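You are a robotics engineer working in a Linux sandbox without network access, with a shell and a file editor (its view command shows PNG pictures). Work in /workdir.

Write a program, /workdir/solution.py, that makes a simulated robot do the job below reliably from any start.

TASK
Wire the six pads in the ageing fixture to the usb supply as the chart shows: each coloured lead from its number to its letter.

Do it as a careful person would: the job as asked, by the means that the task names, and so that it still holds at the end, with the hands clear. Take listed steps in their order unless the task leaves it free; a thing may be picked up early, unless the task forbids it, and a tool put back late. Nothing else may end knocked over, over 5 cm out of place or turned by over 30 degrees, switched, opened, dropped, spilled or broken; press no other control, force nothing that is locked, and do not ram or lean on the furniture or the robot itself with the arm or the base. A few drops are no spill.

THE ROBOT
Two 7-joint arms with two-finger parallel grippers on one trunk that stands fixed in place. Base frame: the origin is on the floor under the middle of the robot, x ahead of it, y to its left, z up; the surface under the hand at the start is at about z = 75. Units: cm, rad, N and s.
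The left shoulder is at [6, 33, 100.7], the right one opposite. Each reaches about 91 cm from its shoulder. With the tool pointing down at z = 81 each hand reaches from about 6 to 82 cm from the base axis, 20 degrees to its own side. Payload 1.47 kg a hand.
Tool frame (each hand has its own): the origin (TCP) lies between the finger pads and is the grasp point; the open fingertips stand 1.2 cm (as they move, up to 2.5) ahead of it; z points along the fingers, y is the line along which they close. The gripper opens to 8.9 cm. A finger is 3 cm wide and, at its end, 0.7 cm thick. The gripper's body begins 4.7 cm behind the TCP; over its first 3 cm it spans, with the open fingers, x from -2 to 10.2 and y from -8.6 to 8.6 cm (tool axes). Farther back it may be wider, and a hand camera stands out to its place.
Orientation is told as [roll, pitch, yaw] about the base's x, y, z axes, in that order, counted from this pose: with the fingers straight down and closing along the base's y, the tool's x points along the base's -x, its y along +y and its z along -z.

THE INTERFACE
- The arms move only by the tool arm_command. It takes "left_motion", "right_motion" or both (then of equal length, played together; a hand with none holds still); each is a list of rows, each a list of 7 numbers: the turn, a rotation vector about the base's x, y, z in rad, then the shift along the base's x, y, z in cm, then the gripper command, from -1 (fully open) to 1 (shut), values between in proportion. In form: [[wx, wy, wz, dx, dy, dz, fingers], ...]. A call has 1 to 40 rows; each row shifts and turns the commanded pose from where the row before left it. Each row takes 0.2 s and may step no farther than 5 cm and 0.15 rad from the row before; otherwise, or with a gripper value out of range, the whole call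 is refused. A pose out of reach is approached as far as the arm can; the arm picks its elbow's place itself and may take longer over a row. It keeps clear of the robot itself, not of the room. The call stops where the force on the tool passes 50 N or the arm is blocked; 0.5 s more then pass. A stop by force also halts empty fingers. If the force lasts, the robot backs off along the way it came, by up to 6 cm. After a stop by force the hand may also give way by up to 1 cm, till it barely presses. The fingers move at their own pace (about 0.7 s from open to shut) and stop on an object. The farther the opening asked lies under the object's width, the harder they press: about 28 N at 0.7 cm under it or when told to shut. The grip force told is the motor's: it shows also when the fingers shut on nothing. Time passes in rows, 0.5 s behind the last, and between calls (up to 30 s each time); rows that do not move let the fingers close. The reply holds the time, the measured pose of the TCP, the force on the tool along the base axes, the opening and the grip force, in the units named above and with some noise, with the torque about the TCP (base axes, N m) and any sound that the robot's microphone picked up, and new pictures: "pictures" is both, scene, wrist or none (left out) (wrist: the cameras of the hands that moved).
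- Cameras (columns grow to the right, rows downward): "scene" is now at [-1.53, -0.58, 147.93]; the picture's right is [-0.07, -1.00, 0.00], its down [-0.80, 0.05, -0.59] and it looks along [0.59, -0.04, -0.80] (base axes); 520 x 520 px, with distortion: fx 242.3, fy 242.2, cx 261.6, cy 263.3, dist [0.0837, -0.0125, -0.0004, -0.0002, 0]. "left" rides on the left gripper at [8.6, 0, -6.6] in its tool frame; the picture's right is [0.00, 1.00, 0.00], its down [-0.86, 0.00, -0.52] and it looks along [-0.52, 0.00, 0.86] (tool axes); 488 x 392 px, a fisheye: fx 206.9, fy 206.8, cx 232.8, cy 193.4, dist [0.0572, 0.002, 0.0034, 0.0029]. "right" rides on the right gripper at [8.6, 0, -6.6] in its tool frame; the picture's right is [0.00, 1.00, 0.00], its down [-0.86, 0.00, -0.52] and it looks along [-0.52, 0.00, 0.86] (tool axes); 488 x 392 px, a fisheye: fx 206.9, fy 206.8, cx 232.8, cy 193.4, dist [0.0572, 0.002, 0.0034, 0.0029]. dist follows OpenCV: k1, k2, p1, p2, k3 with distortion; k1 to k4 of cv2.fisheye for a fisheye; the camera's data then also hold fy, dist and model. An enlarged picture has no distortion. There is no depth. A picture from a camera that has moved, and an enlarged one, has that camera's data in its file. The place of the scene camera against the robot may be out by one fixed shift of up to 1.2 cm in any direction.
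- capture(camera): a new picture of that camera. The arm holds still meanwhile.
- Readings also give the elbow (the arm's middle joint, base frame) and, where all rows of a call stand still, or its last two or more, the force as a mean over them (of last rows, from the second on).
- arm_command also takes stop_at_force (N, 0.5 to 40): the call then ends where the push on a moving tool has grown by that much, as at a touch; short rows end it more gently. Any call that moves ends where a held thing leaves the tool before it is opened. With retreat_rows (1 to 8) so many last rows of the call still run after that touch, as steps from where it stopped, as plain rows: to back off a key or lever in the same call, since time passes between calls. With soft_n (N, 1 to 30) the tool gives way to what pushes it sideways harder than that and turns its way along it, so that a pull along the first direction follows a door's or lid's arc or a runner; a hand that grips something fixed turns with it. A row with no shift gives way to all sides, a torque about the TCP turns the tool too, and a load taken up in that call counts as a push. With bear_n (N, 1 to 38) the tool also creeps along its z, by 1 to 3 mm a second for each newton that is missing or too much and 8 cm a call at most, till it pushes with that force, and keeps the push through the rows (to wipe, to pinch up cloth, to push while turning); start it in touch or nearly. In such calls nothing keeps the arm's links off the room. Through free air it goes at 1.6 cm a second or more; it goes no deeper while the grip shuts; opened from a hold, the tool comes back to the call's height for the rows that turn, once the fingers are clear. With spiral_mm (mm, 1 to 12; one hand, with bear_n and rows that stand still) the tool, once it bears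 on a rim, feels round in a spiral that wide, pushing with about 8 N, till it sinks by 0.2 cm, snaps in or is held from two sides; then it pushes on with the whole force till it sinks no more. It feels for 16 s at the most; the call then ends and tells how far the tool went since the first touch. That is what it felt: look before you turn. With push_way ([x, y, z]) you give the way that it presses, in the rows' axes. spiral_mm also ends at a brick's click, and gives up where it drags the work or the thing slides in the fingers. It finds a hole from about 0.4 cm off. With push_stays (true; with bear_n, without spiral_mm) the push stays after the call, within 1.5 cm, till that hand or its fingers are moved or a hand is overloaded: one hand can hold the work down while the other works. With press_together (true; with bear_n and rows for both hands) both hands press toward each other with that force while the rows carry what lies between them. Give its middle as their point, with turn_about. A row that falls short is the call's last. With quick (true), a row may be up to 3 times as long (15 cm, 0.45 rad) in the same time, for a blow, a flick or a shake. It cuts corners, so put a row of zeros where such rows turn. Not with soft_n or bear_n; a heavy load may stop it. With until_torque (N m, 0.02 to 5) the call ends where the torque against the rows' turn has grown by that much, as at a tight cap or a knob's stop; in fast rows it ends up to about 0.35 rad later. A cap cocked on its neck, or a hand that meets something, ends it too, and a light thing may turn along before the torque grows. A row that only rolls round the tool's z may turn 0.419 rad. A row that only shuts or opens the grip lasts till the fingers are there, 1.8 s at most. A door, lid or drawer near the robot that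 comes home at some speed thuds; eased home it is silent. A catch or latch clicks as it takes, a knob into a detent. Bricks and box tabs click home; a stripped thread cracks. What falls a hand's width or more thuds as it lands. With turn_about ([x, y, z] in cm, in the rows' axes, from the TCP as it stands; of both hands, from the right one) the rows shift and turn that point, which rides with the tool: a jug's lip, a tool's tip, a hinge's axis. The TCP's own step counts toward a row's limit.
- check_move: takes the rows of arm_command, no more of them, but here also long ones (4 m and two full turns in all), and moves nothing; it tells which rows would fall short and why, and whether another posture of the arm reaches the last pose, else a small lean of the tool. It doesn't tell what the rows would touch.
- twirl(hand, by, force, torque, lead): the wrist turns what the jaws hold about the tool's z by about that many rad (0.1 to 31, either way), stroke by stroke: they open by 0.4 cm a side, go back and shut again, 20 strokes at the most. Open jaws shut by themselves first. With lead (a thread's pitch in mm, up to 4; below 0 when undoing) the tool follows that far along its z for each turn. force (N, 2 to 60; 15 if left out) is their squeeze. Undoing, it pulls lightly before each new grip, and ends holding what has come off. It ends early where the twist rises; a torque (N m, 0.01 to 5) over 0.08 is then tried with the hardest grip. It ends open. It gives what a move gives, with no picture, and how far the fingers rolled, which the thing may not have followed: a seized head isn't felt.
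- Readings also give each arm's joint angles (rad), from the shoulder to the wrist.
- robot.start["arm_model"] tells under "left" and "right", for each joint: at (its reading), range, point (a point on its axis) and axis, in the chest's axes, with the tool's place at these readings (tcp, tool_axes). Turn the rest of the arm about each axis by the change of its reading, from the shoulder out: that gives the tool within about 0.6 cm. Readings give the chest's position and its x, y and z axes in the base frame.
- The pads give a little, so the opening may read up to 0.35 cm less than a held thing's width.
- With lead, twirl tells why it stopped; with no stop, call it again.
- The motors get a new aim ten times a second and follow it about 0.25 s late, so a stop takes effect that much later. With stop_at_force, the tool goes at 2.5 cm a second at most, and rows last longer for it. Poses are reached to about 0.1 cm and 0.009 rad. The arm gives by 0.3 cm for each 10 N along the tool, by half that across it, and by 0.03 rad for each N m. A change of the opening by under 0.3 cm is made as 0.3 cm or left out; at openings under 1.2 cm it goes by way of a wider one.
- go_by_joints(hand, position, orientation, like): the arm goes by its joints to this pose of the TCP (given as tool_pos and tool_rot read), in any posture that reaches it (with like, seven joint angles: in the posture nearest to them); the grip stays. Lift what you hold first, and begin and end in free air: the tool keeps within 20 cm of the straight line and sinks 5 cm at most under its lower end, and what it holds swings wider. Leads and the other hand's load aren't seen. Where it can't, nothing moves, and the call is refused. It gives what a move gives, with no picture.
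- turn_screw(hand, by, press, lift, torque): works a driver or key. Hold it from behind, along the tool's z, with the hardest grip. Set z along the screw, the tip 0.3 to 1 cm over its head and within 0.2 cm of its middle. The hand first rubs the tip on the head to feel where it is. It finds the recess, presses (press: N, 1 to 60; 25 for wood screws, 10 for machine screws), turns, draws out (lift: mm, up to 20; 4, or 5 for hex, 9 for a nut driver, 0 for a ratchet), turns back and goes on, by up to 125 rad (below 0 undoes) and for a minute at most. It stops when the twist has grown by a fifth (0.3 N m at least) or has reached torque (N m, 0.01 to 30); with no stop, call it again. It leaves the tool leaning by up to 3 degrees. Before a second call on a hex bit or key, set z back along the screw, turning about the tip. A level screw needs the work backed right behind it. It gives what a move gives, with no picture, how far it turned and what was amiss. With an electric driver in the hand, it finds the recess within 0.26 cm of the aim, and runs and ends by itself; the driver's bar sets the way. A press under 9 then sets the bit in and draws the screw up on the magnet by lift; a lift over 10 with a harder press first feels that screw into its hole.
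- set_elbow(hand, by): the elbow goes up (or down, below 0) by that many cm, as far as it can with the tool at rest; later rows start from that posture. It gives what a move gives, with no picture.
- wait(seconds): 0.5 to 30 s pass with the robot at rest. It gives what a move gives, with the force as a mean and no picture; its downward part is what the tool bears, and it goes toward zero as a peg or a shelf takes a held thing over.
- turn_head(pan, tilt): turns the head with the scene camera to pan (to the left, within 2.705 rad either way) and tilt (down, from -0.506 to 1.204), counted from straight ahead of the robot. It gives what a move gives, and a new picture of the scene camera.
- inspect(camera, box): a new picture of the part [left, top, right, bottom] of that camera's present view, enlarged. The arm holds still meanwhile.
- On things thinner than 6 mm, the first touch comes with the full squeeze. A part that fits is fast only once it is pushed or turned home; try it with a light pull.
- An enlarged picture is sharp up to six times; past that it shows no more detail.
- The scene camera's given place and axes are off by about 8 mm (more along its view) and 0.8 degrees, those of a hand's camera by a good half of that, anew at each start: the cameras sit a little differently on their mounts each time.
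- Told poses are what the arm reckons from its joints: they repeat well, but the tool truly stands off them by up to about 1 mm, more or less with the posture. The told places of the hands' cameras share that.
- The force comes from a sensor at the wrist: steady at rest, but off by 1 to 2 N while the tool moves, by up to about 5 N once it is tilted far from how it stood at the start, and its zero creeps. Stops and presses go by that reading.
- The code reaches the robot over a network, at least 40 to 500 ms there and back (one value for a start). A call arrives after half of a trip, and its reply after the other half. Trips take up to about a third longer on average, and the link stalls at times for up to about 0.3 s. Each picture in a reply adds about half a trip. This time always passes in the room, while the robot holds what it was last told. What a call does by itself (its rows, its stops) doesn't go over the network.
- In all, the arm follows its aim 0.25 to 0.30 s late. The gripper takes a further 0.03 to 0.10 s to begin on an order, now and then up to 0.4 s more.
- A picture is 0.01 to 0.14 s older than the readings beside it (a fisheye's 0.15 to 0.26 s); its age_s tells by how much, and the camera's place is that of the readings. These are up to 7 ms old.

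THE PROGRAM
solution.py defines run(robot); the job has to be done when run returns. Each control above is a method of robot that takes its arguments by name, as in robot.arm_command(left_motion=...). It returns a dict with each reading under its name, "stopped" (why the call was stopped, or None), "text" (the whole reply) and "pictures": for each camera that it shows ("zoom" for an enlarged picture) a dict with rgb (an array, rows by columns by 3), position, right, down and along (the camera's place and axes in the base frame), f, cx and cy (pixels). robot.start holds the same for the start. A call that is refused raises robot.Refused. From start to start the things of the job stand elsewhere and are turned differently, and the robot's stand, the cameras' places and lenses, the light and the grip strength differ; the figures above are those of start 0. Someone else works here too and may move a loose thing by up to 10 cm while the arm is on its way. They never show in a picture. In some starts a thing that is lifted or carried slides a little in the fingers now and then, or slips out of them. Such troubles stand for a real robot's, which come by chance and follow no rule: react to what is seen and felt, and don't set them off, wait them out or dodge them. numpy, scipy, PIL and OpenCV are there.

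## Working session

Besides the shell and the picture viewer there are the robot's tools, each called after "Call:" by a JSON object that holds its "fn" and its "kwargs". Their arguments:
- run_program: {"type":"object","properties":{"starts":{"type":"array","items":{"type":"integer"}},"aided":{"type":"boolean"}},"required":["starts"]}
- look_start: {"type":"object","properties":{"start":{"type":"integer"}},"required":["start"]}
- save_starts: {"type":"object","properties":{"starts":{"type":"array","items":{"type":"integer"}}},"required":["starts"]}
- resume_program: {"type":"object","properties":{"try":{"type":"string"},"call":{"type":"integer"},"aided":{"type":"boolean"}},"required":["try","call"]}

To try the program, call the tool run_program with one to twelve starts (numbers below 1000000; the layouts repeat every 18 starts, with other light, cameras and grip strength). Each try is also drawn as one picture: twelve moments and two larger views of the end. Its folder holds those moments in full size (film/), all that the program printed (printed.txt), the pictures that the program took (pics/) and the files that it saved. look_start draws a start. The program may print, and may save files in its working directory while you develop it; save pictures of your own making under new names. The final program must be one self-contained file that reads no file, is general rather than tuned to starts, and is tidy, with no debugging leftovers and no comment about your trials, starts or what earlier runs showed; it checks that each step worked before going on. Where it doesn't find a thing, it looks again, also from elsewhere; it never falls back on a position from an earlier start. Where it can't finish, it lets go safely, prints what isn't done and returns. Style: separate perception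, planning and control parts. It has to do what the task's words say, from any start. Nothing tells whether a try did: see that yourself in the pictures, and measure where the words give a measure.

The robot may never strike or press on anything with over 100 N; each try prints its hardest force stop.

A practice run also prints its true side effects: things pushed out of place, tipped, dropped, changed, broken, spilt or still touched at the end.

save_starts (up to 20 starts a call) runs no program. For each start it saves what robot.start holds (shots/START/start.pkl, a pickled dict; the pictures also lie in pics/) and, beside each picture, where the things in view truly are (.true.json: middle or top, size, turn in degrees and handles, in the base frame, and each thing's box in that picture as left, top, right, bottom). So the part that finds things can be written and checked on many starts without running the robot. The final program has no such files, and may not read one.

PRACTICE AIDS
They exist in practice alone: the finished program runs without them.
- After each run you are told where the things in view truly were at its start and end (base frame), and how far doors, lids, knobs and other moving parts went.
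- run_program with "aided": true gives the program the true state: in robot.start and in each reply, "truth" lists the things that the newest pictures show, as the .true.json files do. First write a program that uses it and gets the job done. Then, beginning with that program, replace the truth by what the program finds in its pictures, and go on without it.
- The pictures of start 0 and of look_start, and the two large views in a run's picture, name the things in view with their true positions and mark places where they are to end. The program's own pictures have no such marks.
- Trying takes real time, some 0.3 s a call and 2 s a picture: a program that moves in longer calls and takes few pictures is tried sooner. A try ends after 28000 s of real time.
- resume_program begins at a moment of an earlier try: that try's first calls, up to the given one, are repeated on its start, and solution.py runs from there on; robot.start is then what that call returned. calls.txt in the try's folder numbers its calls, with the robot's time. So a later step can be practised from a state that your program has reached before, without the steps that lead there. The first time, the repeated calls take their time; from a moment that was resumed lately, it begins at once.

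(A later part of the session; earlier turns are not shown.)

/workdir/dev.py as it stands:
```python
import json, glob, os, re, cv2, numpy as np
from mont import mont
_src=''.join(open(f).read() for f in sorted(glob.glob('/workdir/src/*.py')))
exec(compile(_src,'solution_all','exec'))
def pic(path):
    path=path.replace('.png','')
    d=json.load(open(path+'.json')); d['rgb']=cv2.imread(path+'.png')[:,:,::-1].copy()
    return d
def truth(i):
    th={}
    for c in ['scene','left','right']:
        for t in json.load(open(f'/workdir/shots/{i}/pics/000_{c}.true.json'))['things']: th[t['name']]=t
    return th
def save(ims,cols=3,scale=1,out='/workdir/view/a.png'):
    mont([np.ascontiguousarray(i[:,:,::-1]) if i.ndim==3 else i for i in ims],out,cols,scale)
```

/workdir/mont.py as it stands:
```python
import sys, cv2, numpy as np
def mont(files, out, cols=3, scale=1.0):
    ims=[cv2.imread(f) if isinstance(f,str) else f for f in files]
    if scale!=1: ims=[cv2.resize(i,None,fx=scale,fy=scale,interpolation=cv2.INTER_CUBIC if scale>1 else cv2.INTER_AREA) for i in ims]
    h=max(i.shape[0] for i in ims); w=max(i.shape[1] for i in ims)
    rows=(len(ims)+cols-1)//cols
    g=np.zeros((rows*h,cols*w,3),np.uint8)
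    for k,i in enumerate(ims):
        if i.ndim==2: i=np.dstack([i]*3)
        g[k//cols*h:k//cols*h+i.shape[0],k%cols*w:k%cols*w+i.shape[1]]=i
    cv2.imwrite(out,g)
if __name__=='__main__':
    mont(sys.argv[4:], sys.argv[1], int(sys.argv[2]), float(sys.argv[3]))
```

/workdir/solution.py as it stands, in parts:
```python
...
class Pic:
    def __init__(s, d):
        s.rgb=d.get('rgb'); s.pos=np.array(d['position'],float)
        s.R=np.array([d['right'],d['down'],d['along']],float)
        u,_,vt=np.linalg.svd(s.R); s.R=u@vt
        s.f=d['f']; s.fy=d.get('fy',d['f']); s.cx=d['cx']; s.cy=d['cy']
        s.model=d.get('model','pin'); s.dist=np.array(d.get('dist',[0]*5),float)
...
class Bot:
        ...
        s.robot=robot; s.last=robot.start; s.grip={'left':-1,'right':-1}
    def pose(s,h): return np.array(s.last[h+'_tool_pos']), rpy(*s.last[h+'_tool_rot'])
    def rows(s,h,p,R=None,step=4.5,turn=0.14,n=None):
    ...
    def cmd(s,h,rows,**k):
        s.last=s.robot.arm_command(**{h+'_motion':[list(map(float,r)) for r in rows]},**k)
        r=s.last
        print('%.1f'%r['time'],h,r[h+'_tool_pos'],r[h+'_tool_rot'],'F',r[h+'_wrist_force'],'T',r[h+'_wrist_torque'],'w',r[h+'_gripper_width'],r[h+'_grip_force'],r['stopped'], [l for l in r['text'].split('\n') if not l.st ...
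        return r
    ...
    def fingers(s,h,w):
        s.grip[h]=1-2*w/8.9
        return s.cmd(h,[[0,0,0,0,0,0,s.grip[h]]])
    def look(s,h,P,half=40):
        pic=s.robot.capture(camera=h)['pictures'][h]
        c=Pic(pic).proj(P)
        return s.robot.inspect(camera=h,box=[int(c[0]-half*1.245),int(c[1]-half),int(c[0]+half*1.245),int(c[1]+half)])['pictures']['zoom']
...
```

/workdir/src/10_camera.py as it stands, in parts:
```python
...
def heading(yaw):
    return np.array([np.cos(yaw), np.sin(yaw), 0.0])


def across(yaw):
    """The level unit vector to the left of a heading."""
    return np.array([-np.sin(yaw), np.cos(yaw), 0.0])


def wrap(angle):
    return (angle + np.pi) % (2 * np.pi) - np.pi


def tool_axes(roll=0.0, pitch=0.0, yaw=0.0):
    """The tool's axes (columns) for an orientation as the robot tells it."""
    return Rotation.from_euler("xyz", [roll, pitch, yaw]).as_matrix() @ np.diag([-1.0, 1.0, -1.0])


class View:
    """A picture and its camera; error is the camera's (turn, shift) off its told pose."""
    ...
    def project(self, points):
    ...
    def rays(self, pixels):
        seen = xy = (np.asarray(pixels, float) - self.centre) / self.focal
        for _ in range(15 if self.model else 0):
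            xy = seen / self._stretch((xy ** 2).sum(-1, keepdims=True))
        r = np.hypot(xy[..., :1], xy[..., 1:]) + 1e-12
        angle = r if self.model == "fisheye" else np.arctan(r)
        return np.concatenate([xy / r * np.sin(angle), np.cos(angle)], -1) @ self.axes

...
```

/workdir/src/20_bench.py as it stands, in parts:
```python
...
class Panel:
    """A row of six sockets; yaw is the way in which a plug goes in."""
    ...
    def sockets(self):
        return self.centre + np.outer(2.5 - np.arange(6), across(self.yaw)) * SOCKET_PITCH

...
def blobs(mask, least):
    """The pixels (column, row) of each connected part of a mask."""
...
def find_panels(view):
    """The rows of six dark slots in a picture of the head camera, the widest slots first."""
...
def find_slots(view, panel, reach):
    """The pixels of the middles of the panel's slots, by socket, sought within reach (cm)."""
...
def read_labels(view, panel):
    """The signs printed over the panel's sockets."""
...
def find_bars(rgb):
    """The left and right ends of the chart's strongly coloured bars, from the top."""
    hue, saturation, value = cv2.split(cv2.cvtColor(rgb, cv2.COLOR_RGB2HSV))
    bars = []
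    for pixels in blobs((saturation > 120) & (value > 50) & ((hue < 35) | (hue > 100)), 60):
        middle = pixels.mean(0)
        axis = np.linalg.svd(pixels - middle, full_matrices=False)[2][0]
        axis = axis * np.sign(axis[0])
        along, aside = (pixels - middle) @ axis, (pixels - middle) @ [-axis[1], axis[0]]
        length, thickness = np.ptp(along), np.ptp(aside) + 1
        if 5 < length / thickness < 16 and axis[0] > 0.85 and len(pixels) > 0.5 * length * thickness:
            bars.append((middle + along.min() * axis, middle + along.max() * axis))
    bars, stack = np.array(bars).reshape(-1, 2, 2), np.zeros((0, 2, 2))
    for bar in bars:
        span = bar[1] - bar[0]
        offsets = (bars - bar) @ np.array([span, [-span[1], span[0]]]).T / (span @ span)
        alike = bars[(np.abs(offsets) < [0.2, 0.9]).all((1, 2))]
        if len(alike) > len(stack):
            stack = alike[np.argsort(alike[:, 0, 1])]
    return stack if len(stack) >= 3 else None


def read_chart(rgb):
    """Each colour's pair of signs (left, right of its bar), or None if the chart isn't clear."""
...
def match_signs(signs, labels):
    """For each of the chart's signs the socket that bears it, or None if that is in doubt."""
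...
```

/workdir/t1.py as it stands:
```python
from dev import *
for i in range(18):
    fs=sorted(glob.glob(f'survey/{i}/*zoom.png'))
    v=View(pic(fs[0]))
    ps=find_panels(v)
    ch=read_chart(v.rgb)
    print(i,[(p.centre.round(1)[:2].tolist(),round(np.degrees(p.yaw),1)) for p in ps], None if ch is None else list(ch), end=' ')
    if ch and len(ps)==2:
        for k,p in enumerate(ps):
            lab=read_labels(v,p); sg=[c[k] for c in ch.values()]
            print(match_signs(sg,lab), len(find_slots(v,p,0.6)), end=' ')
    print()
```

View /workdir/view/a.png

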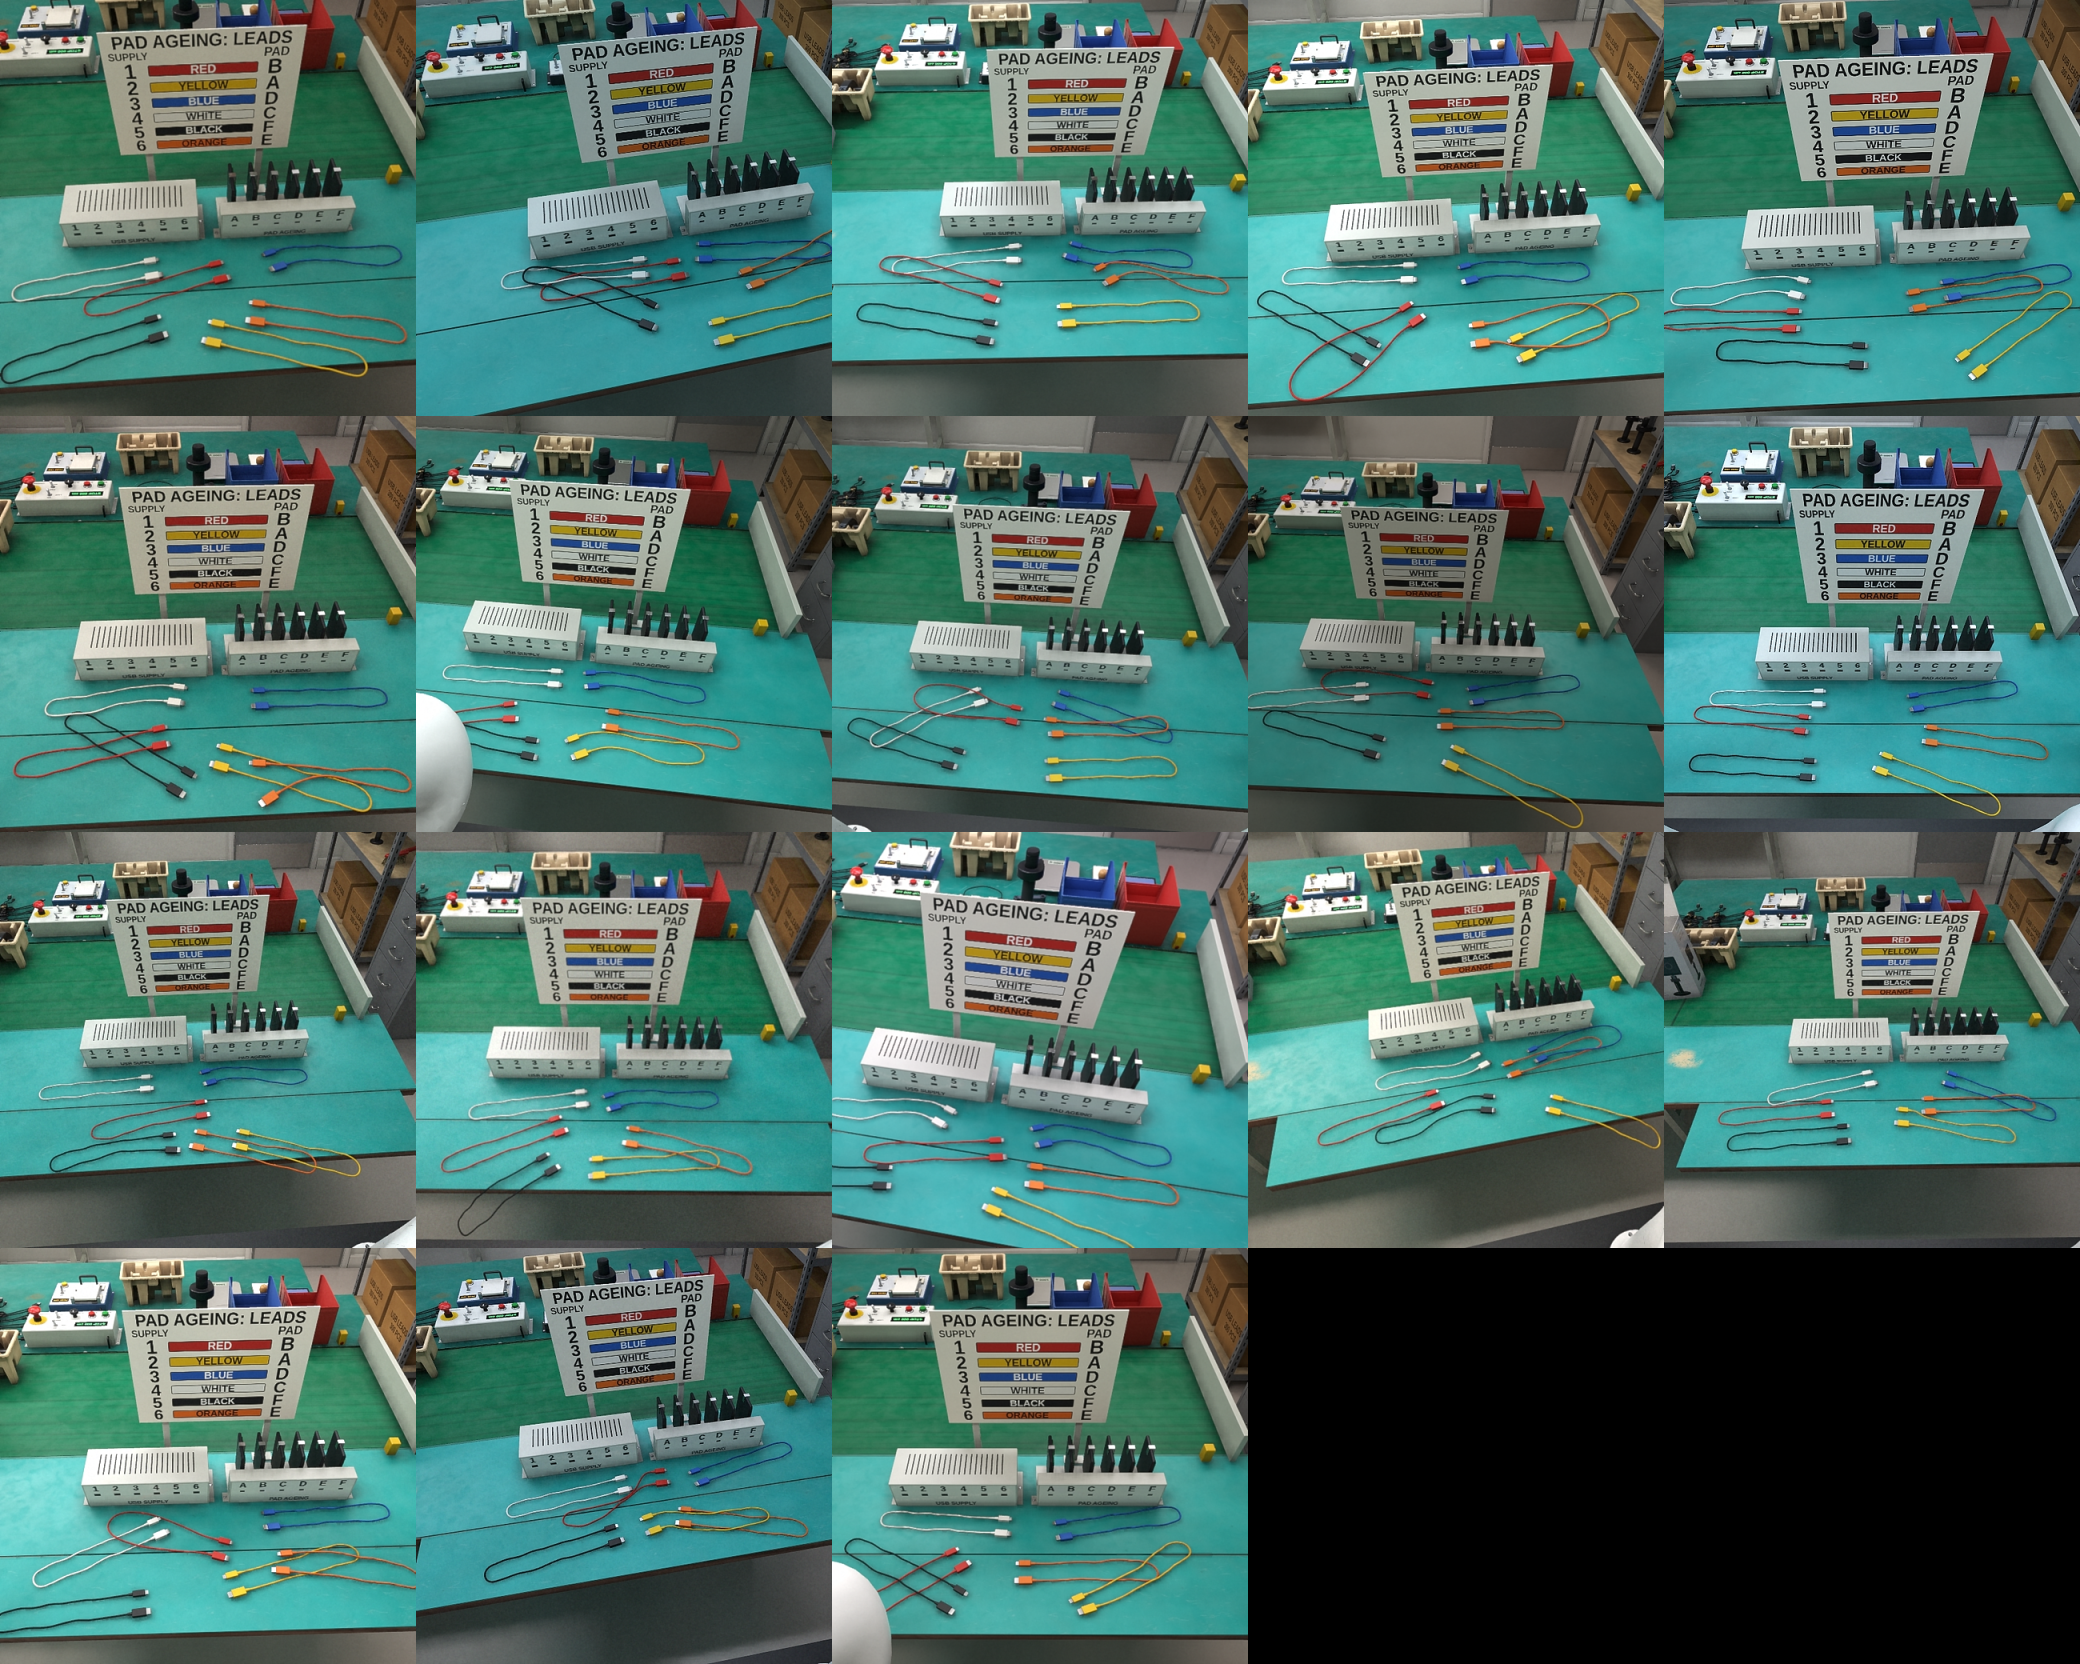

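```bash
cd /workdir; rm view/a.png; python3 - <<'EOF'
s=open('src/20_bench.py').read()
s=s.replace("""    bars = []
    for pixels in blobs((saturation > 120) & (value > 50) & ((hue < 35) | (hue > 100)), 60):
""","""    coloured = np.uint8((saturation > 120) & (value > 50) & ((hue < 35) | (hue > 100)))
    bars = []
    for pixels in blobs(cv2.morphologyEx(coloured, cv2.MORPH_CLOSE, np.ones((1, 15), np.uint8)), 60):
""")
open('src/20_bench.py','w').write(s)
EOF
cat > t2.py <<'EOF'
from dev import *
for i in (0,):
    rgb=pic(sorted(glob.glob(f'survey/{i}/*zoom.png'))[0])['rgb']
    hue, saturation, value = cv2.split(cv2.cvtColor(rgb, cv2.COLOR_RGB2HSV))
    coloured = np.uint8((saturation > 120) & (value > 50) & ((hue < 35) | (hue > 100)))
    for pixels in blobs(cv2.morphologyEx(coloured, cv2.MORPH_CLOSE, np.ones((1, 15), np.uint8)), 60):
        print(pixels.min(0),pixels.max(0),len(pixels))
    print(find_bars(rgb))
EOF
python3 t2.py; python3 t1.py | cut -c 75-
```

```text
[272   0] [431  85] 4774
[456   0] [519 105] 4582
[ 0 14] [110  65] 1044
[27 30] [47 33] 62
[185  77] [322  94] 1654
[187  98] [320 115] 1644
[191 119] [318 133] 1160
[196 171] [314 185] 1149
[482 205] [502 229] 374
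[358 307] [409 309] 68
[330 310] [355 320] 129
[341 324] [423 338] 275
[251 325] [276 334] 132
[256 343] [284 354] 188
[316 375] [373 386] 200
[388 389] [462 397] 99
[312 396] [402 413] 312
[404 398] [507 428] 229
[264 400] [336 418] 232
[257 422] [460 471] 888
[[[185.1110582   88.63769944]
  [322.20485693  82.86547576]]

 [[187.1387989  109.24519238]
  [320.19479045 103.5543048 ]]

 [[190.84191535 128.33188105]
  [318.16569121 122.84461786]]

 [[195.98441543 180.6728897 ]
  [314.19252989 175.04108131]]]
d', 'yellow', 'blue', 'white', 'black', 'orange'] [0 1 2 3 4 5] 6 [1 0 3 2 5 4] 6 
ed', 'yellow', 'blue', 'white', 'black', 'orange'] [0 1 2 3 4 5] 6 [1 0 3 2 5 4] 6 
', 'yellow', 'blue', 'white', 'black', 'orange'] [0 1 2 3 4 5] 6 [1 0 3 2 5 4] 6 
d', 'yellow', 'blue', 'white', 'black', 'orange'] [0 1 2 3 4 5] 6 [1 0 3 2 5 4] 6 
d', 'yellow', 'blue', 'white', 'black', 'orange'] [0 1 2 3 4 5] 6 [1 0 3 2 5 4] 6 
red', 'yellow', 'blue', 'white', 'black', 'orange'] [0 1 2 3 4 5] 6 [1 0 3 2 5 4] 6 
d', 'yellow', 'blue', 'white', 'black', 'orange'] [0 1 2 3 4 5] 6 [1 0 3 2 5 4] 6 
ne 
e 
red', 'yellow', 'blue', 'white', 'black', 'orange'] [0 1 2 3 4 5] 6 [1 0 3 2 5 4] 6 
'red', 'yellow', 'blue', 'white', 'black', 'orange'] [0 1 2 3 4 5] 6 [1 0 3 2 5 4] 6 
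ed', 'yellow', 'blue', 'white', 'black', 'orange'] [0 1 2 3 4 5] 6 [1 0 3 2 5 4] 3 
e 
red', 'yellow', 'blue', 'white', 'black', 'orange'] [0 1 2 3 4 5] 6 [1 0 3 2 5 4] 6 
d', 'yellow', 'blue', 'white', 'black', 'orange'] [0 1 2 3 4 5] 6 [1 0 3 2 5 4] 6 
ed', 'yellow', 'blue', 'white', 'black', 'orange'] [0 1 2 3 4 5] 6 [1 0 3 2 5 4] 6 
d', 'yellow', 'blue', 'white', 'black', 'orange'] [0 1 2 3 4 5] 6 [1 0 3 2 5 4] 6 
ed', 'yellow', 'blue', 'white', 'black', 'orange'] [0 1 2 3 4 5] 6 [1 0 3 2 5 4] 6 
```

```bash
cd /workdir; cat > src/25_calib.py <<'EOF'
# =============================================================================
# Perception: where the cameras truly sit
# =============================================================================

def adjust(sightings, panels, errors, spread, free_panels):
    """Fits the cameras' errors (and the panels, if free) to the slots that were seen.

    sightings: (camera, picture, panel's index, {socket: pixel}); spread: how far
    off (rad, cm) a camera may be.  Returns the panels, the errors and the misfit in cm.
    """
    cameras = sorted({sighting[0] for sighting in sightings})
    known = np.array([[*panel.centre, panel.yaw] for panel in panels])

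    def unpack(x):
        rows = known + free_panels * x[:known.size].reshape(known.shape)
        return ([Panel(row[:3], row[3]) for row in rows],
                {**errors, **dict(zip(cameras, x[known.size:].reshape(-1, 6)))})

    def misses(x):
        fitted, offsets = unpack(x)
        gaps = []
        for camera, picture, index, slots in sightings:
            view = View(picture, offsets[camera])
            sights = fitted[index].sockets()[list(slots)] - view.position
            gaps.append(np.cross(sights, view.rays(list(slots.values()))))
        return np.concatenate(gaps)

    def residuals(x):
        fitted, offsets = unpack(x)
        priors = [offsets[camera] / np.repeat(spread, 3) for camera in cameras]
        heights = [(panel.centre[2] - TABLE_Z - SOCKET_HEIGHT) / 0.02 for panel in fitted]
        return np.concatenate([misses(x).ravel() / 0.04, *priors, heights, x[:known.size] / 3])

    start = np.concatenate([np.zeros(known.size), *(errors[camera] for camera in cameras)])
    x = least_squares(residuals, start, loss="soft_l1", f_scale=2.0, x_scale="jac").x
    return (*unpack(x), float(np.median(np.linalg.norm(misses(x), axis=1))))


EOF
cat > src/50_control.py <<'EOF'
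# =============================================================================
# Control
# =============================================================================

@dataclass(frozen=True)
class Pose:
    """A place of the TCP; yaw counts on past a full turn, as the wrist winds."""
    position: np.ndarray
    yaw: float
    pitch: float = 0.0
    roll: float = 0.0

    def vector(self):
        return np.array([*self.position, self.roll, self.pitch, self.yaw])

    def axes(self):
        return tool_axes(self.roll, self.pitch, self.yaw)

    def shifted(self, shift):
        return replace(self, position=self.position + shift)


def bearing(hand, position):
    """The heading from a hand's shoulder to a position."""
    return np.arctan2(position[1] - 33.0 * SIDE[hand], position[0] - 6.0)


class Rig:
    """The robot with its last readings and the errors of its cameras."""

    def __init__(self, robot):
        self.robot = robot
        self.readings = dict(robot.start)
        self.errors = {camera: np.zeros(6) for camera in ("scene", "left", "right")}
        self.lenses = dict(robot.start["pictures"])
        self.arms = {hand: Arm(self, hand) for hand in SIDE}

    def call(self, control, **arguments):
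        reply = getattr(self.robot, control)(**arguments)
        self.readings.update(reply)
        return reply

    def capture(self, camera):
        return View(self.robot.capture(camera=camera)["pictures"][camera], self.errors[camera])

    def wide_view(self, camera):
        """The camera as it stands now, without a new picture."""
        lens = self.lenses[camera]
        if camera in self.arms:
            pose = self.arms[camera].pose
            right, down, along = np.array([[0, 1, 0], [-0.855, 0, -0.518], [-0.518, 0, 0.855]]) @ pose.axes().T
            lens = {**lens, "right": right, "down": down, "along": along,
                    "position": pose.position + pose.axes() @ CAMERA_MOUNT}
        return View(lens, self.errors[camera])

    def enlarge(self, camera, points):
        """An enlarged picture that takes in the points."""
        wide = self.wide_view(camera)
        pixels = wide.project(np.reshape(points, (-1, 3)))
        size = np.array(wide.rgb.shape[1::-1])
        half = np.clip(np.ptp(pixels, axis=0).max() / 2, size.max() / 13, size.min() / 2 - 1)
        middle = np.clip((pixels.min(0) + pixels.max(0)) / 2, half, size - 1 - half)
        box = [int(v) for v in (*(middle - half), *(middle + half))]
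        return View(self.robot.inspect(camera=camera, box=box)["pictures"]["zoom"], self.errors[camera])


class Arm:
    """Moves one hand through poses and works its fingers."""

    REST_JOINTS = (0.6, -1.12, -0.75, 2.3, -0.67, 1.77, -2.78)

    def __init__(self, rig, hand):
        self.rig, self.hand = rig, hand
        self.fingers = -1.0
        self.rest = Pose(np.array([28.0, 52.0 * SIDE[hand], 105.0]), 0.3 * SIDE[hand])

    def reading(self, name):
        return np.array(self.rig.readings[f"{self.hand}_{name}"], float)

    @property
    def pose(self):
        position, (roll, pitch, yaw) = self.reading("tool_pos"), self.reading("tool_rot")
        wound = bearing(self.hand, position) + SIDE[self.hand] * (np.pi + self.reading("joint angles")[6])
        return Pose(position, wound + wrap(yaw - wound), pitch, roll)

    def rows(self, poses, step):
        """Rows from the present pose through the given ones."""
        rows, last = [], self.pose
        for pose in poses:
            start, change = last.vector(), pose.vector() - last.vector()
            count = int(max(np.linalg.norm(change[:3]) / step, np.abs(change[3:]).sum() / 0.145)) + 1
            for i in range(count):
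                before, after = (tool_axes(*(start + change * k / count)[3:]) for k in (i, i + 1))
                turn = Rotation.from_matrix(after @ before.T).as_rotvec()
                rows.append([*turn.tolist(), *(change[:3] / count).tolist(), self.fingers])
            last = pose
        return rows

    def still(self, count):
        return [[0.0] * 6 + [self.fingers]] * count

    def play(self, rows, **options):
        """Plays rows, up to the first stop; returns the last reply."""
        for first in range(0, len(rows), 40):
            reply = self.rig.call("arm_command", **{f"{self.hand}_motion": rows[first:first + 40]}, **options)
            if reply["stopped"]:
                break
        return reply

    def move(self, *poses, step=4.5, settle=0, **options):
        """Goes through the poses; tells whether the hand got to the last one."""
        reply = self.play(self.rows(poses, step) + self.still(settle), **options)
        miss = self.pose.vector() - poses[-1].vector()
        return not reply["stopped"] and np.linalg.norm(miss[:3]) < 0.6 and np.abs(miss[3:]).max() < 0.05

    def set_opening(self, width):
        """Sets the opening that the next rows ask for."""
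        self.fingers = float(np.clip(1 - 2 * width / FULL_OPENING, -1, 1))

    def grip(self, width):
        self.set_opening(width)
        self.play(self.still(1))

    def park(self):
        """Takes the hand to its place of rest, with the elbow out and the wrist unwound."""
        pose = self.pose
        if pose.position[2] < 100 or abs(pose.yaw) < np.pi:
            if np.linalg.norm(pose.position - self.rest.position) > 1:
                self.move(replace(pose, position=pose.position * [1, 1, 0] + max(pose.position[2], 88) * UP), self.rest)
        if np.abs(self.reading("joint angles") - self.REST_JOINTS).max() > 0.6:
            self.rig.call("go_by_joints", hand=self.hand, position=self.rest.position.tolist(),
                          orientation=[0.0, 0.0, self.rest.yaw], like=list(self.REST_JOINTS))


EOF
cat > src/60_survey.py <<'EOF'
class Unfinished(Exception):
    """The job can't go on."""


def box_corners(centre, size):
    return np.array([centre + np.array(size) * [x, y, z] / 2 for x in (-1, 1) for y in (-1, 1) for z in (-1, 1)])


def survey_panels(rig):
    """Finds the supply and the fixture with the head camera; also gives its close views of them."""
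    for x, y in ((68, -5), (58, 5), (76, -15), (62, 20), (62, -30), (50, -5)):
        wide = rig.enlarge("scene", box_corners(np.array([x, y, 82.0]), (30, 90, 14)))
        panels = find_panels(wide)
        if len(panels) == 2:
            return panels, wide
    raise Unfinished("the supply and the fixture were not found")


def survey_chart(rig, panels, wide):
    """For each colour and kind of plug, the index of its socket."""
    middle = (panels[0].centre + panels[1].centre) / 2
    for attempt in range(6):
        views = [rig.enlarge("scene", box_corners(panel.centre, (4, 30, 8))) for panel in panels]
        bars = find_bars(wide.rgb)
        if bars is not None:
            ends = wide.position + 100 * wide.rays(bars.reshape(-1, 2))
            close = rig.enlarge("scene", ends.mean(0) + (ends - ends.mean(0)) * (2.1 + 0.15 * attempt))
            chart = read_chart(close.rgb)
            if chart:
                orders = [match_signs([signs[k] for signs in chart.values()], read_labels(views[k], panels[k]))
                          for k in (0, 1)]
                if all(order is not None for order in orders):
                    return {(colour, kind): int(index) for kind, order in zip((WIDE, SMALL), orders)
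                            for colour, index in zip(chart, order)}, views
        wide = rig.enlarge("scene", box_corners(middle + [20, 0, 15], (20, 60 + 10 * attempt, 30)))
    raise Unfinished("the chart could not be read")


def calibration_poses(hand, panel):
    """Poses from which a hand's camera sees a panel from different sides."""
    side = SIDE[hand]
    for back, aside, up, yaw, pitch, roll in ((11, 2, 10, 0.15, -0.35, 0.0), (7, -5, 6, 0.15, 0.0, 0.0),
                                             (8, 0, 8, 0.3, -0.1, -0.4), (9, -3, 8, 0.3, -0.1, 0.4),
                                             (10, 0, 7, 0.9, 0.0, 0.0), (13, 4, 8, 1.6, 0.0, 0.0)):
        position = panel.centre - back * heading(panel.yaw) + side * aside * across(panel.yaw) + up * UP
        yield Pose(position, panel.yaw + side * yaw, pitch, side * roll)


def calibrate(rig, panels, head_views):
    """Measures the panels with the hands' cameras, and each camera's error by them."""
    shots = []
    for hand, arm in rig.arms.items():
        own = max(panels, key=lambda panel: panel.centre[1] * SIDE[hand])
        for pose in calibration_poses(hand, own):
            print(hand, arm.move(pose, settle=1), arm.reading("joint angles"))
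            shots.append((hand, rig.capture(hand).picture))
        arm.park()
    for reach in (1.5, 0.5):
        sightings = [(hand, picture, index, find_slots(View(picture, rig.errors[hand]), panel, reach))
                     for hand, picture in shots for index, panel in enumerate(panels)]
        sightings = [s for s in sightings if len(s[3]) >= 2]
        panels, rig.errors, misfit = adjust(sightings, panels, rig.errors, (0.015, 0.7), True)
        print([(s[0][0], s[2], len(s[3])) for s in sightings], panels, misfit)
    sightings = [("scene", view.picture, index, find_slots(view, panels[index], 1.8))
                 for index, view in enumerate(head_views)]
    _, rig.errors, misfit = adjust(sightings, panels, rig.errors, (0.015, 0.9), False)
    print([len(s[3]) for s in sightings], {k: v.round(4).tolist() for k, v in rig.errors.items()}, misfit)
    return panels


EOF
cat > build.sh <<'EOF'
#!/bin/bash
# usage: build.sh [extra file appended]
cd /workdir; cat src/*.py $1 > solution.py; python3 -m py_compile solution.py
EOF
chmod +x build.sh
cat > exp1.py <<'EOF'
def run(robot):
    import pickle
    rig = Rig(robot)
    for arm in rig.arms.values(): arm.park()
    panels, wide = survey_panels(rig)
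    wiring, views = survey_chart(rig, panels, wide)
    print([wiring[c,k] for k in (WIDE,SMALL) for c in COLOURS])
    panels = calibrate(rig, panels, views)
    pickle.dump(([(p.centre,p.yaw) for p in panels], rig.errors), open('calib.pkl','wb'))
EOF
./build.sh exp1.py
```

```text
(no output)
```

Call:
{"fn": "run_program", "kwargs": {"starts": [0,6]}}

```text
start 0: the program ran to its end; ended at 57 s after 32 calls; force stops 0; side effects: none; picture: runs/009_start0/film.png
truly, at the start (base frame, cm): red test lead middle [50.3, 7.9, 75.2]; wide red plug middle [52.2, -7.4, 75.4], turned -168.0 degrees; small red plug middle [56.3, -6.5, 75.4], turned -168.0 degrees; yellow test lead middle [35.0, -20.1, 75.2]; wide yellow plug middle [37.8, -4.8, 75.4], turned -18.0 degrees; small yellow plug middle [41.8, -6.1, 75.4], turned -18.0 degrees; blue test lead middle [57.2, -34.3, 75.2]; wide blue plug middle [54.6, -19.9, 75.4], turned 18.0 degrees; small blue plug middle [58.6, -18.6, 75.4], turned 18.0 degrees; white test lead middle [53.9, 22.0, 75.2]; wide white plug middle [54.0, 6.5, 75.4], turned -172.0 degrees; small white plug middle [58.2, 7.1, 75.4], turned -172.0 degrees; black test lead middle [37.7, 21.1, 75.2]; wide black plug middle [39.7, 5.7, 75.4], turned -165.0 degrees; small black plug middle [43.8, 6.8, 75.4], turned -165.0 degrees; orange test lead middle [40.1, -28.9, 75.2]
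truly, at the end (base frame, cm): red test lead middle [50.3, 7.9, 75.2]; wide red plug middle [52.2, -7.4, 75.4], turned -168.0 degrees; small red plug middle [56.3, -6.5, 75.4], turned -168.0 degrees; yellow test lead middle [35.0, -20.1, 75.2]; wide yellow plug middle [37.8, -4.8, 75.4], turned -18.0 degrees; small yellow plug middle [41.8, -6.1, 75.4], turned -18.0 degrees; blue test lead middle [57.2, -34.3, 75.2]; wide blue plug middle [54.6, -19.9, 75.4], turned 18.0 degrees; small blue plug middle [58.6, -18.6, 75.4], turned 18.0 degrees; white test lead middle [53.9, 22.0, 75.2]; wide white plug middle [54.0, 6.5, 75.4], turned -172.0 degrees; small white plug middle [58.2, 7.1, 75.4], turned -172.0 degrees; black test lead middle [37.7, 21.1, 75.2]; wide black plug middle [39.7, 5.7, 75.4], turned -165.0 degrees; small black plug middle [43.8, 6.8, 75.4], turned -165.0 degrees; orange test lead middle [40.1, -28.9, 75.2]
[0, 5, 1, 2, 3, 4, 1, 4, 0, 3, 2, 5]
left True [ 1.417  0.101 -0.986  2.306 -0.232  0.51  -2.349]
left True [ 1.012  0.553 -0.632  1.751  0.389  0.963 -2.754]
left True [ 0.789  0.225 -0.442  2.178  0.71   0.534 -3.058]
left True [ 1.068  0.628 -0.62   1.578  0.009  1.264 -2.307]
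left True [ 1.016  0.375 -0.649  1.96   0.29   0.901 -2.016]
left True [ 1.192  0.23  -0.85   2.138  0.222  0.859 -1.316]
right True [ 1.199 -0.049 -0.972  2.416 -0.391  0.456 -2.452]
right True [ 0.965  0.464 -0.723  1.908  0.386  0.913 -2.948]
right True [-0.6    0.197  0.764  2.258  0.394  0.513 -3.061]
right True [ 0.014  0.44   0.496  1.796 -0.588  1.248 -2.065]
right True [-0.232  0.251  0.492  2.082 -0.157  0.846 -1.897]
right True [-0.236  0.096  0.412  2.229 -0.052  0.824 -1.34 ]
[('l', 0, 6), ('l', 0, 4), ('l', 0, 5), ('l', 0, 5), ('l', 0, 6), ('l', 0, 3), ('r', 0, 2), ('r', 1, 3), ('r', 0, 3), ('r', 0, 2), ('r', 1, 2), ('r', 1, 2), ('r', 1, 3)] [Panel(centre=array([63.52054746, 10.50725892, 79.20744593]), yaw=np.float64(0.0002980353759382149)), Panel(centre=array([ 63.39888981, -22.5069972 ,  79.21834743]), yaw=np.float64(-0.008575206200773315))] 0.024055219180106925
[('l', 0, 6), ('l', 0, 4), ('l', 0, 5), ('l', 0, 5), ('l', 0, 6), ('l', 0, 5), ('r', 0, 3), ('r', 1, 6), ('r', 0, 3), ('r', 1, 5), ('r', 0, 6), ('r', 1, 4), ('r', 1, 5), ('r', 1, 5), ('r', 1, 4)] [Panel(centre=array([63.50413301, 10.52451981, 79.21040516]), yaw=np.float64(0.0011422713208975083)), Panel(centre=array([ 63.40014795, -22.48667958,  79.22742428]), yaw=np.float64(-0.0047301994328511265))] 0.025060012547574395
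[6, 3] {'scene': [-0.0026, 0.0063, 0.0092, 0.6008, 0.1702, -0.7621], 'left': [0.0059, -0.0036, -0.0064, -0.0625, -0.0236, -0.6263], 'right': [0.0026, -0.0143, 0.0026, 0.5366, 0.2065, 1.2833]} 0.01351466158880282

start 6: the program ran to its end; ended at 43 s after 32 calls; force stops 0; side effects: none; picture: runs/009_start6/film.png
truly, at the start (base frame, cm): red test lead middle [37.2, 34.9, 75.2]; wide red plug middle [39.4, 19.6, 75.4], turned -173.0 degrees; small red plug middle [43.3, 20.7, 75.4], turned -164.0 degrees; yellow test lead middle [36.2, -11.2, 75.2]; wide yellow plug middle [32.6, 2.5, 75.4], turned 28.0 degrees; small yellow plug middle [36.3, 4.5, 75.4], turned 28.0 degrees; blue test lead middle [52.6, -13.3, 75.2]; wide blue plug middle [50.9, 1.4, 75.4], turned 13.0 degrees; small blue plug middle [55.0, 2.3, 75.4], turned 13.0 degrees; white test lead middle [51.7, 26.5, 75.2]; wide white plug middle [50.1, 11.1, 75.4], turned -178.0 degrees; small white plug middle [54.3, 11.2, 75.4], turned -178.0 degrees; black test lead middle [34.4, 29.1, 75.3]; wide black plug middle [30.9, 13.8, 75.4], turned 174.0 degrees; small black plug middle [34.8, 13.8, 75.4], turned 178.0 degrees; orange test lead middle [40.9, -19.2, 75.2]
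truly, at the end (base frame, cm): red test lead middle [37.2, 34.9, 75.2]; wide red plug middle [39.4, 19.6, 75.4], turned -173.0 degrees; small red plug middle [43.3, 20.7, 75.4], turned -164.0 degrees; yellow test lead middle [36.2, -11.2, 75.2]; wide yellow plug middle [32.6, 2.5, 75.4], turned 28.0 degrees; small yellow plug middle [36.3, 4.5, 75.4], turned 28.0 degrees; blue test lead middle [52.6, -13.3, 75.2]; wide blue plug middle [50.9, 1.4, 75.4], turned 13.0 degrees; small blue plug middle [55.0, 2.3, 75.4], turned 13.0 degrees; white test lead middle [51.7, 26.5, 75.2]; wide white plug middle [50.1, 11.1, 75.4], turned -178.0 degrees; small white plug middle [54.3, 11.2, 75.4], turned -178.0 degrees; black test lead middle [34.4, 29.1, 75.3]; wide black plug middle [30.9, 13.8, 75.4], turned 174.0 degrees; small black plug middle [34.8, 13.8, 75.4], turned 178.0 degrees; orange test lead middle [40.9, -19.2, 75.2]
[0, 5, 1, 2, 3, 4, 1, 4, 0, 3, 2, 5]
left True [ 1.14  -0.325 -0.89   2.578 -0.771  0.571 -2.124]
left True [ 1.25   0.326 -0.941  2.143  0.363  0.834 -2.897]
left True [ 1.525 -0.148 -1.349  2.48   0.384  0.454 -3.014]
left True [ 1.443  0.426 -1.051  2.051  0.007  1.063 -2.419]
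left True [ 1.478  0.141 -1.222  2.307  0.183  0.796 -2.094]
left True [ 1.34  -0.225 -1.14   2.433 -0.279  0.824 -1.126]
right True [ 0.867 -0.084 -0.377  2.454 -0.483  0.531 -2.124]
right True [ 0.81   0.339 -0.304  1.972  0.134  0.846 -2.573]
right True [ 0.654  0.063 -0.248  2.372  0.63   0.449 -3.   ]
right True [ 0.881  0.41  -0.265  1.792 -0.227  1.222 -2.1  ]
right True [ 0.759  0.175 -0.302  2.161  0.077  0.82  -1.847]
right True [ 7.640e-01  1.000e-02 -3.470e-01  2.321e+00  2.000e-03  8.080e-01
 -1.134e+00]
[('l', 0, 6), ('l', 0, 4), ('l', 0, 4), ('l', 0, 5), ('l', 0, 5), ('r', 1, 4), ('r', 1, 3), ('r', 1, 4)] [Panel(centre=array([58.38912658, 20.63008161, 79.19404558]), yaw=np.float64(0.006358304014687971)), Panel(centre=array([ 58.4606856 , -12.47539708,  79.20659986]), yaw=np.float64(0.008660858514706844))] 0.025144675184910446
[('l', 0, 6), ('l', 1, 2), ('l', 0, 4), ('l', 1, 2), ('l', 0, 5), ('l', 1, 5), ('l', 0, 5), ('l', 0, 6), ('l', 0, 5), ('r', 0, 4), ('r', 1, 6), ('r', 0, 5), ('r', 1, 4), ('r', 0, 5), ('r', 1, 4), ('r', 1, 5), ('r', 1, 5), ('r', 1, 6)] [Panel(centre=array([58.43340782, 20.52703818, 79.19443078]), yaw=np.float64(0.000809530111348696)), Panel(centre=array([ 58.44217073, -12.51625197,  79.20060088]), yaw=np.float64(-7.937988082040714e-05))] 0.027387928013386405
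[6, 6] {'scene': [0.0002, 0.0033, 0.0066, 0.705, 0.0851, -0.2631], 'left': [-0.0008, -0.0064, -0.0003, 0.0062, 0.4761, 0.1202], 'right': [-0.0014, -0.0041, 0.0039, 0.1576, -0.0122, -1.0774]} 0.007486699011159312
```

```bash
cd /workdir
cat > expbase.py <<'EOF'
def show(arm, tag=''):
    r=arm.rig.readings
    print(tag, '%.1f'%r['time'], arm.hand[0], arm.pose.vector().round(3).tolist(), 'F', arm.reading('wrist_force').tolist(), 'w', arm.reading('gripper_width'), arm.reading('grip_force'), (r['stopped'] or '')[:60], [l for l in r['text'].split('\n') if l.startswith(('heard','felt','spiral'))])
def setup(robot):
    rig=Rig.__new__(Rig); rig.robot=robot; rig.readings=dict(robot.wait(seconds=0.5))
    rig.errors={'scene': np.array([-0.0026, 0.0063, 0.0092, 0.6008, 0.1702, -0.7621]), 'left': np.array([0.0059, -0.0036, -0.0064, -0.0625, -0.0236, -0.6263]), 'right': np.array([0.0026, -0.0143, 0.0026, 0.5366, 0.2065, 1.2833])}
    rig.lenses={c:robot.capture(camera=c)['pictures'][c] for c in rig.errors}
    rig.arms={h:Arm(rig,h) for h in SIDE}
    for a in rig.arms.values():
        a.set_opening(0 if a.reading('grip_force')>5 else a.reading('gripper_width'))
    return rig
def pick(arm, x, y, yaw, width, back=0.65, clear=0.2):
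    p=np.array([x,y,75+FINGERTIP+clear])-back*heading(yaw)
    arm.set_opening(width+0.7)
    arm.move(Pose(p+8*UP,yaw)); arm.move(Pose(p+2*UP,yaw))
    arm.move(Pose(p,yaw),step=0.5,stop_at_force=4); show(arm,'down')
    arm.grip(0); show(arm,'grip')
    return p
def overview(rig):
    rig.enlarge('scene', box_corners(np.array([50,-5,76.]),(36,84,2)))
EOF
cat > exp2.py <<'EOF'
def run(robot):
    rig=setup(robot); L,R=rig.arms['left'],rig.arms['right']
    p=pick(L,54.0,6.5,np.radians(278),1.6)
    L.move(Pose(p+5*UP,np.radians(278)),step=1.5)
    L.move(Pose(np.array([52,8.27,85]),np.radians(180))); overview(rig)
    L.move(Pose(np.array([54,8.27,85]),np.radians(90))); overview(rig)
    z=79.21+(p[2]-75.45); x=63.504-1.0-1.95
    L.move(Pose(np.array([x-2,8.27,z]),0)); overview(rig)
    for i in range(2): L.move(Pose(np.array([x-0.3,8.27,z]),0),step=1,settle=1); show(L)
    rig.enlarge('left', box_corners(np.array([62,8.27,79.2]),(5,3,2)))
    for i in range(16):
        L.play([[0,0,0,0.1,0,0,1]]*2+L.still(2)); show(L)
        if 'snap' in rig.readings['text'] or L.reading('wrist_force')[0]<-28: break
    rig.enlarge('left', box_corners(np.array([62,8.27,79.2]),(5,3,2)))
    for i in range(14):
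        L.play([[0,0,0,-0.1,0,0,1]]*2+L.still(2)); show(L)
    rig.enlarge('left', box_corners(np.array([62,8.27,79.2]),(5,3,2)))
EOF
cat expbase.py exp2.py > /tmp/e.py; ./build.sh /tmp/e.py
```

```text
(no output)
```

Call:
{"fn": "resume_program", "kwargs": {"try": "009_start0", "call": 32}}

```text
start 0: the program ran to its end; ended at 134 s after 42 calls; force stops 0; side effects: bi white lead wide is still touched; picture: runs/010_start0/film.png
truly, at the start (base frame, cm): red test lead middle [50.3, 7.9, 75.2]; wide red plug middle [52.2, -7.4, 75.4], turned -168.0 degrees; small red plug middle [56.3, -6.5, 75.4], turned -168.0 degrees; yellow test lead middle [35.0, -20.1, 75.2]; wide yellow plug middle [37.8, -4.8, 75.4], turned -18.0 degrees; small yellow plug middle [41.8, -6.1, 75.4], turned -18.0 degrees; blue test lead middle [57.2, -34.3, 75.2]; wide blue plug middle [54.6, -19.9, 75.4], turned 18.0 degrees; small blue plug middle [58.6, -18.6, 75.4], turned 18.0 degrees; white test lead middle [53.9, 22.0, 75.2]; wide white plug middle [54.0, 6.5, 75.4], turned -172.0 degrees; small white plug middle [58.2, 7.1, 75.4], turned -172.0 degrees; black test lead middle [37.7, 21.1, 75.2]; wide black plug middle [39.7, 5.7, 75.4], turned -165.0 degrees; small black plug middle [43.8, 6.8, 75.4], turned -165.0 degrees; orange test lead middle [40.1, -28.9, 75.2]
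truly, at the end (base frame, cm): red test lead middle [50.3, 7.8, 75.2]; wide red plug middle [52.2, -7.4, 75.4], turned -168.0 degrees; small red plug middle [56.3, -6.5, 75.4], turned -168.0 degrees; yellow test lead middle [35.0, -20.1, 75.2]; wide yellow plug middle [37.8, -4.8, 75.4], turned -18.0 degrees; small yellow plug middle [41.8, -6.1, 75.4], turned -18.0 degrees; blue test lead middle [57.2, -34.3, 75.2]; wide blue plug middle [54.6, -19.9, 75.4], turned 18.0 degrees; small blue plug middle [58.6, -18.6, 75.4], turned 18.0 degrees; white test lead middle [57.9, 16.6, 75.8]; wide white plug middle [59.8, 8.3, 79.1], turned -90.0 degrees; small white plug middle [58.9, 6.0, 75.4], turned 150.0 degrees; black test lead middle [37.7, 21.1, 75.2]; wide black plug middle [39.7, 5.7, 75.4], turned -165.0 degrees; small black plug middle [43.8, 6.8, 75.4], turned -165.0 degrees; orange test lead middle [40.1, -28.9, 75.2]
down 71.9 l [53.91, 7.14, 77.87, -0.005, 0.002, 4.853] F [-0.2, 0.1, 0.3] w 2.28 0.5 stopped in row 5 (left hand): the force on the tool changed  []
grip 73.7 l [53.82, 7.13, 77.85, -0.005, 0.002, 4.853] F [0.4, 0.0, 0.1] w 1.63 28.2  []
 89.7 l [60.21, 8.29, 81.41, 0.003, 0.0, 0.002] F [0.0, 0.4, -0.1] w 1.63 28.2  []
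 91.1 l [60.29, 8.3, 81.51, 0.003, 0.0, 0.002] F [0.0, 0.3, -0.4] w 1.63 27.9  []
 93.7 l [60.44, 8.28, 81.52, 0.003, 0.0, 0.002] F [0.0, 0.2, -0.1] w 1.63 27.4  []
 95.5 l [60.61, 8.29, 81.59, 0.002, 0.0, 0.0] F [-1.5, -1.0, 2.1] w 1.63 28.1  []
 97.4 l [60.69, 8.26, 81.58, 0.003, 0.002, 0.002] F [-3.8, 0.3, 3.6] w 1.63 28.3  []
 99.2 l [60.77, 8.27, 81.62, -0.003, 0.007, 0.0] F [-7.4, 0.4, 5.1] w 1.63 27.8  []
 101.0 l [60.91, 8.23, 81.65, -0.003, 0.008, 0.0] F [-9.0, 0.7, 5.0] w 1.63 27.2  []
 102.8 l [60.98, 8.22, 81.61, -0.002, 0.012, 0.0] F [-11.4, 1.5, 6.2] w 1.63 27.2  []
 104.6 l [61.04, 8.22, 81.64, -0.002, 0.014, 0.0] F [-13.5, 2.4, 7.4] w 1.63 27.6  []
 106.5 l [61.46, 8.24, 81.61, -0.004, 0.011, -0.0] F [-9.6, 1.2, 5.7] w 1.63 27.8  ['heard: snap']
 109.0 l [61.45, 8.24, 81.6, -0.005, 0.005, 0.0] F [-4.8, -0.2, 4.0] w 1.63 28.0  []
 110.9 l [61.44, 8.25, 81.59, -0.007, 0.001, -0.002] F [-0.7, -2.3, 1.9] w 1.63 28.3  []
 112.7 l [61.42, 8.26, 81.58, -0.009, -0.004, -0.002] F [4.0, -3.9, -0.1] w 1.63 27.8  []
 114.5 l [61.38, 8.27, 81.57, -0.009, -0.007, 0.0] F [7.0, -3.8, -1.1] w 1.63 28.2  []
 116.3 l [61.29, 8.3, 81.58, -0.011, -0.007, -0.002] F [8.7, -4.5, -1.6] w 1.63 28.3  []
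 118.1 l [61.1, 8.33, 81.59, -0.011, -0.009, -0.002] F [8.8, -4.7, -1.6] w 1.63 27.8  []
 119.9 l [60.48, 8.36, 81.47, -0.005, 0.004, 0.0] F [0.0, 0.1, -0.2] w 1.63 27.6  ['heard: pop']
 121.8 l [60.26, 8.33, 81.55, -0.005, 0.004, 0.0] F [0.1, 0.1, -0.3] w 1.63 28.0  []
 123.6 l [60.14, 8.38, 81.54, -0.005, 0.002, -0.0] F [0.2, 0.2, -0.3] w 1.63 28.3  []
 125.5 l [59.89, 8.33, 81.52, -0.005, 0.004, 0.0] F [0.1, 0.2, -0.2] w 1.63 27.4  []
 127.3 l [59.63, 8.34, 81.49, -0.005, 0.004, 0.0] F [0.3, 0.3, -0.2] w 1.63 27.9  []
 129.1 l [59.51, 8.36, 81.49, -0.005, 0.004, -0.0] F [0.1, 0.3, -0.2] w 1.63 27.8  []
 130.9 l [59.24, 8.27, 81.5, -0.005, 0.004, -0.0] F [0.2, 0.2, -0.3] w 1.63 28.2  []
 132.7 l [59.08, 8.29, 81.49, -0.005, 0.004, -0.0] F [0.2, 0.3, -0.3] w 1.63 27.9  []
```

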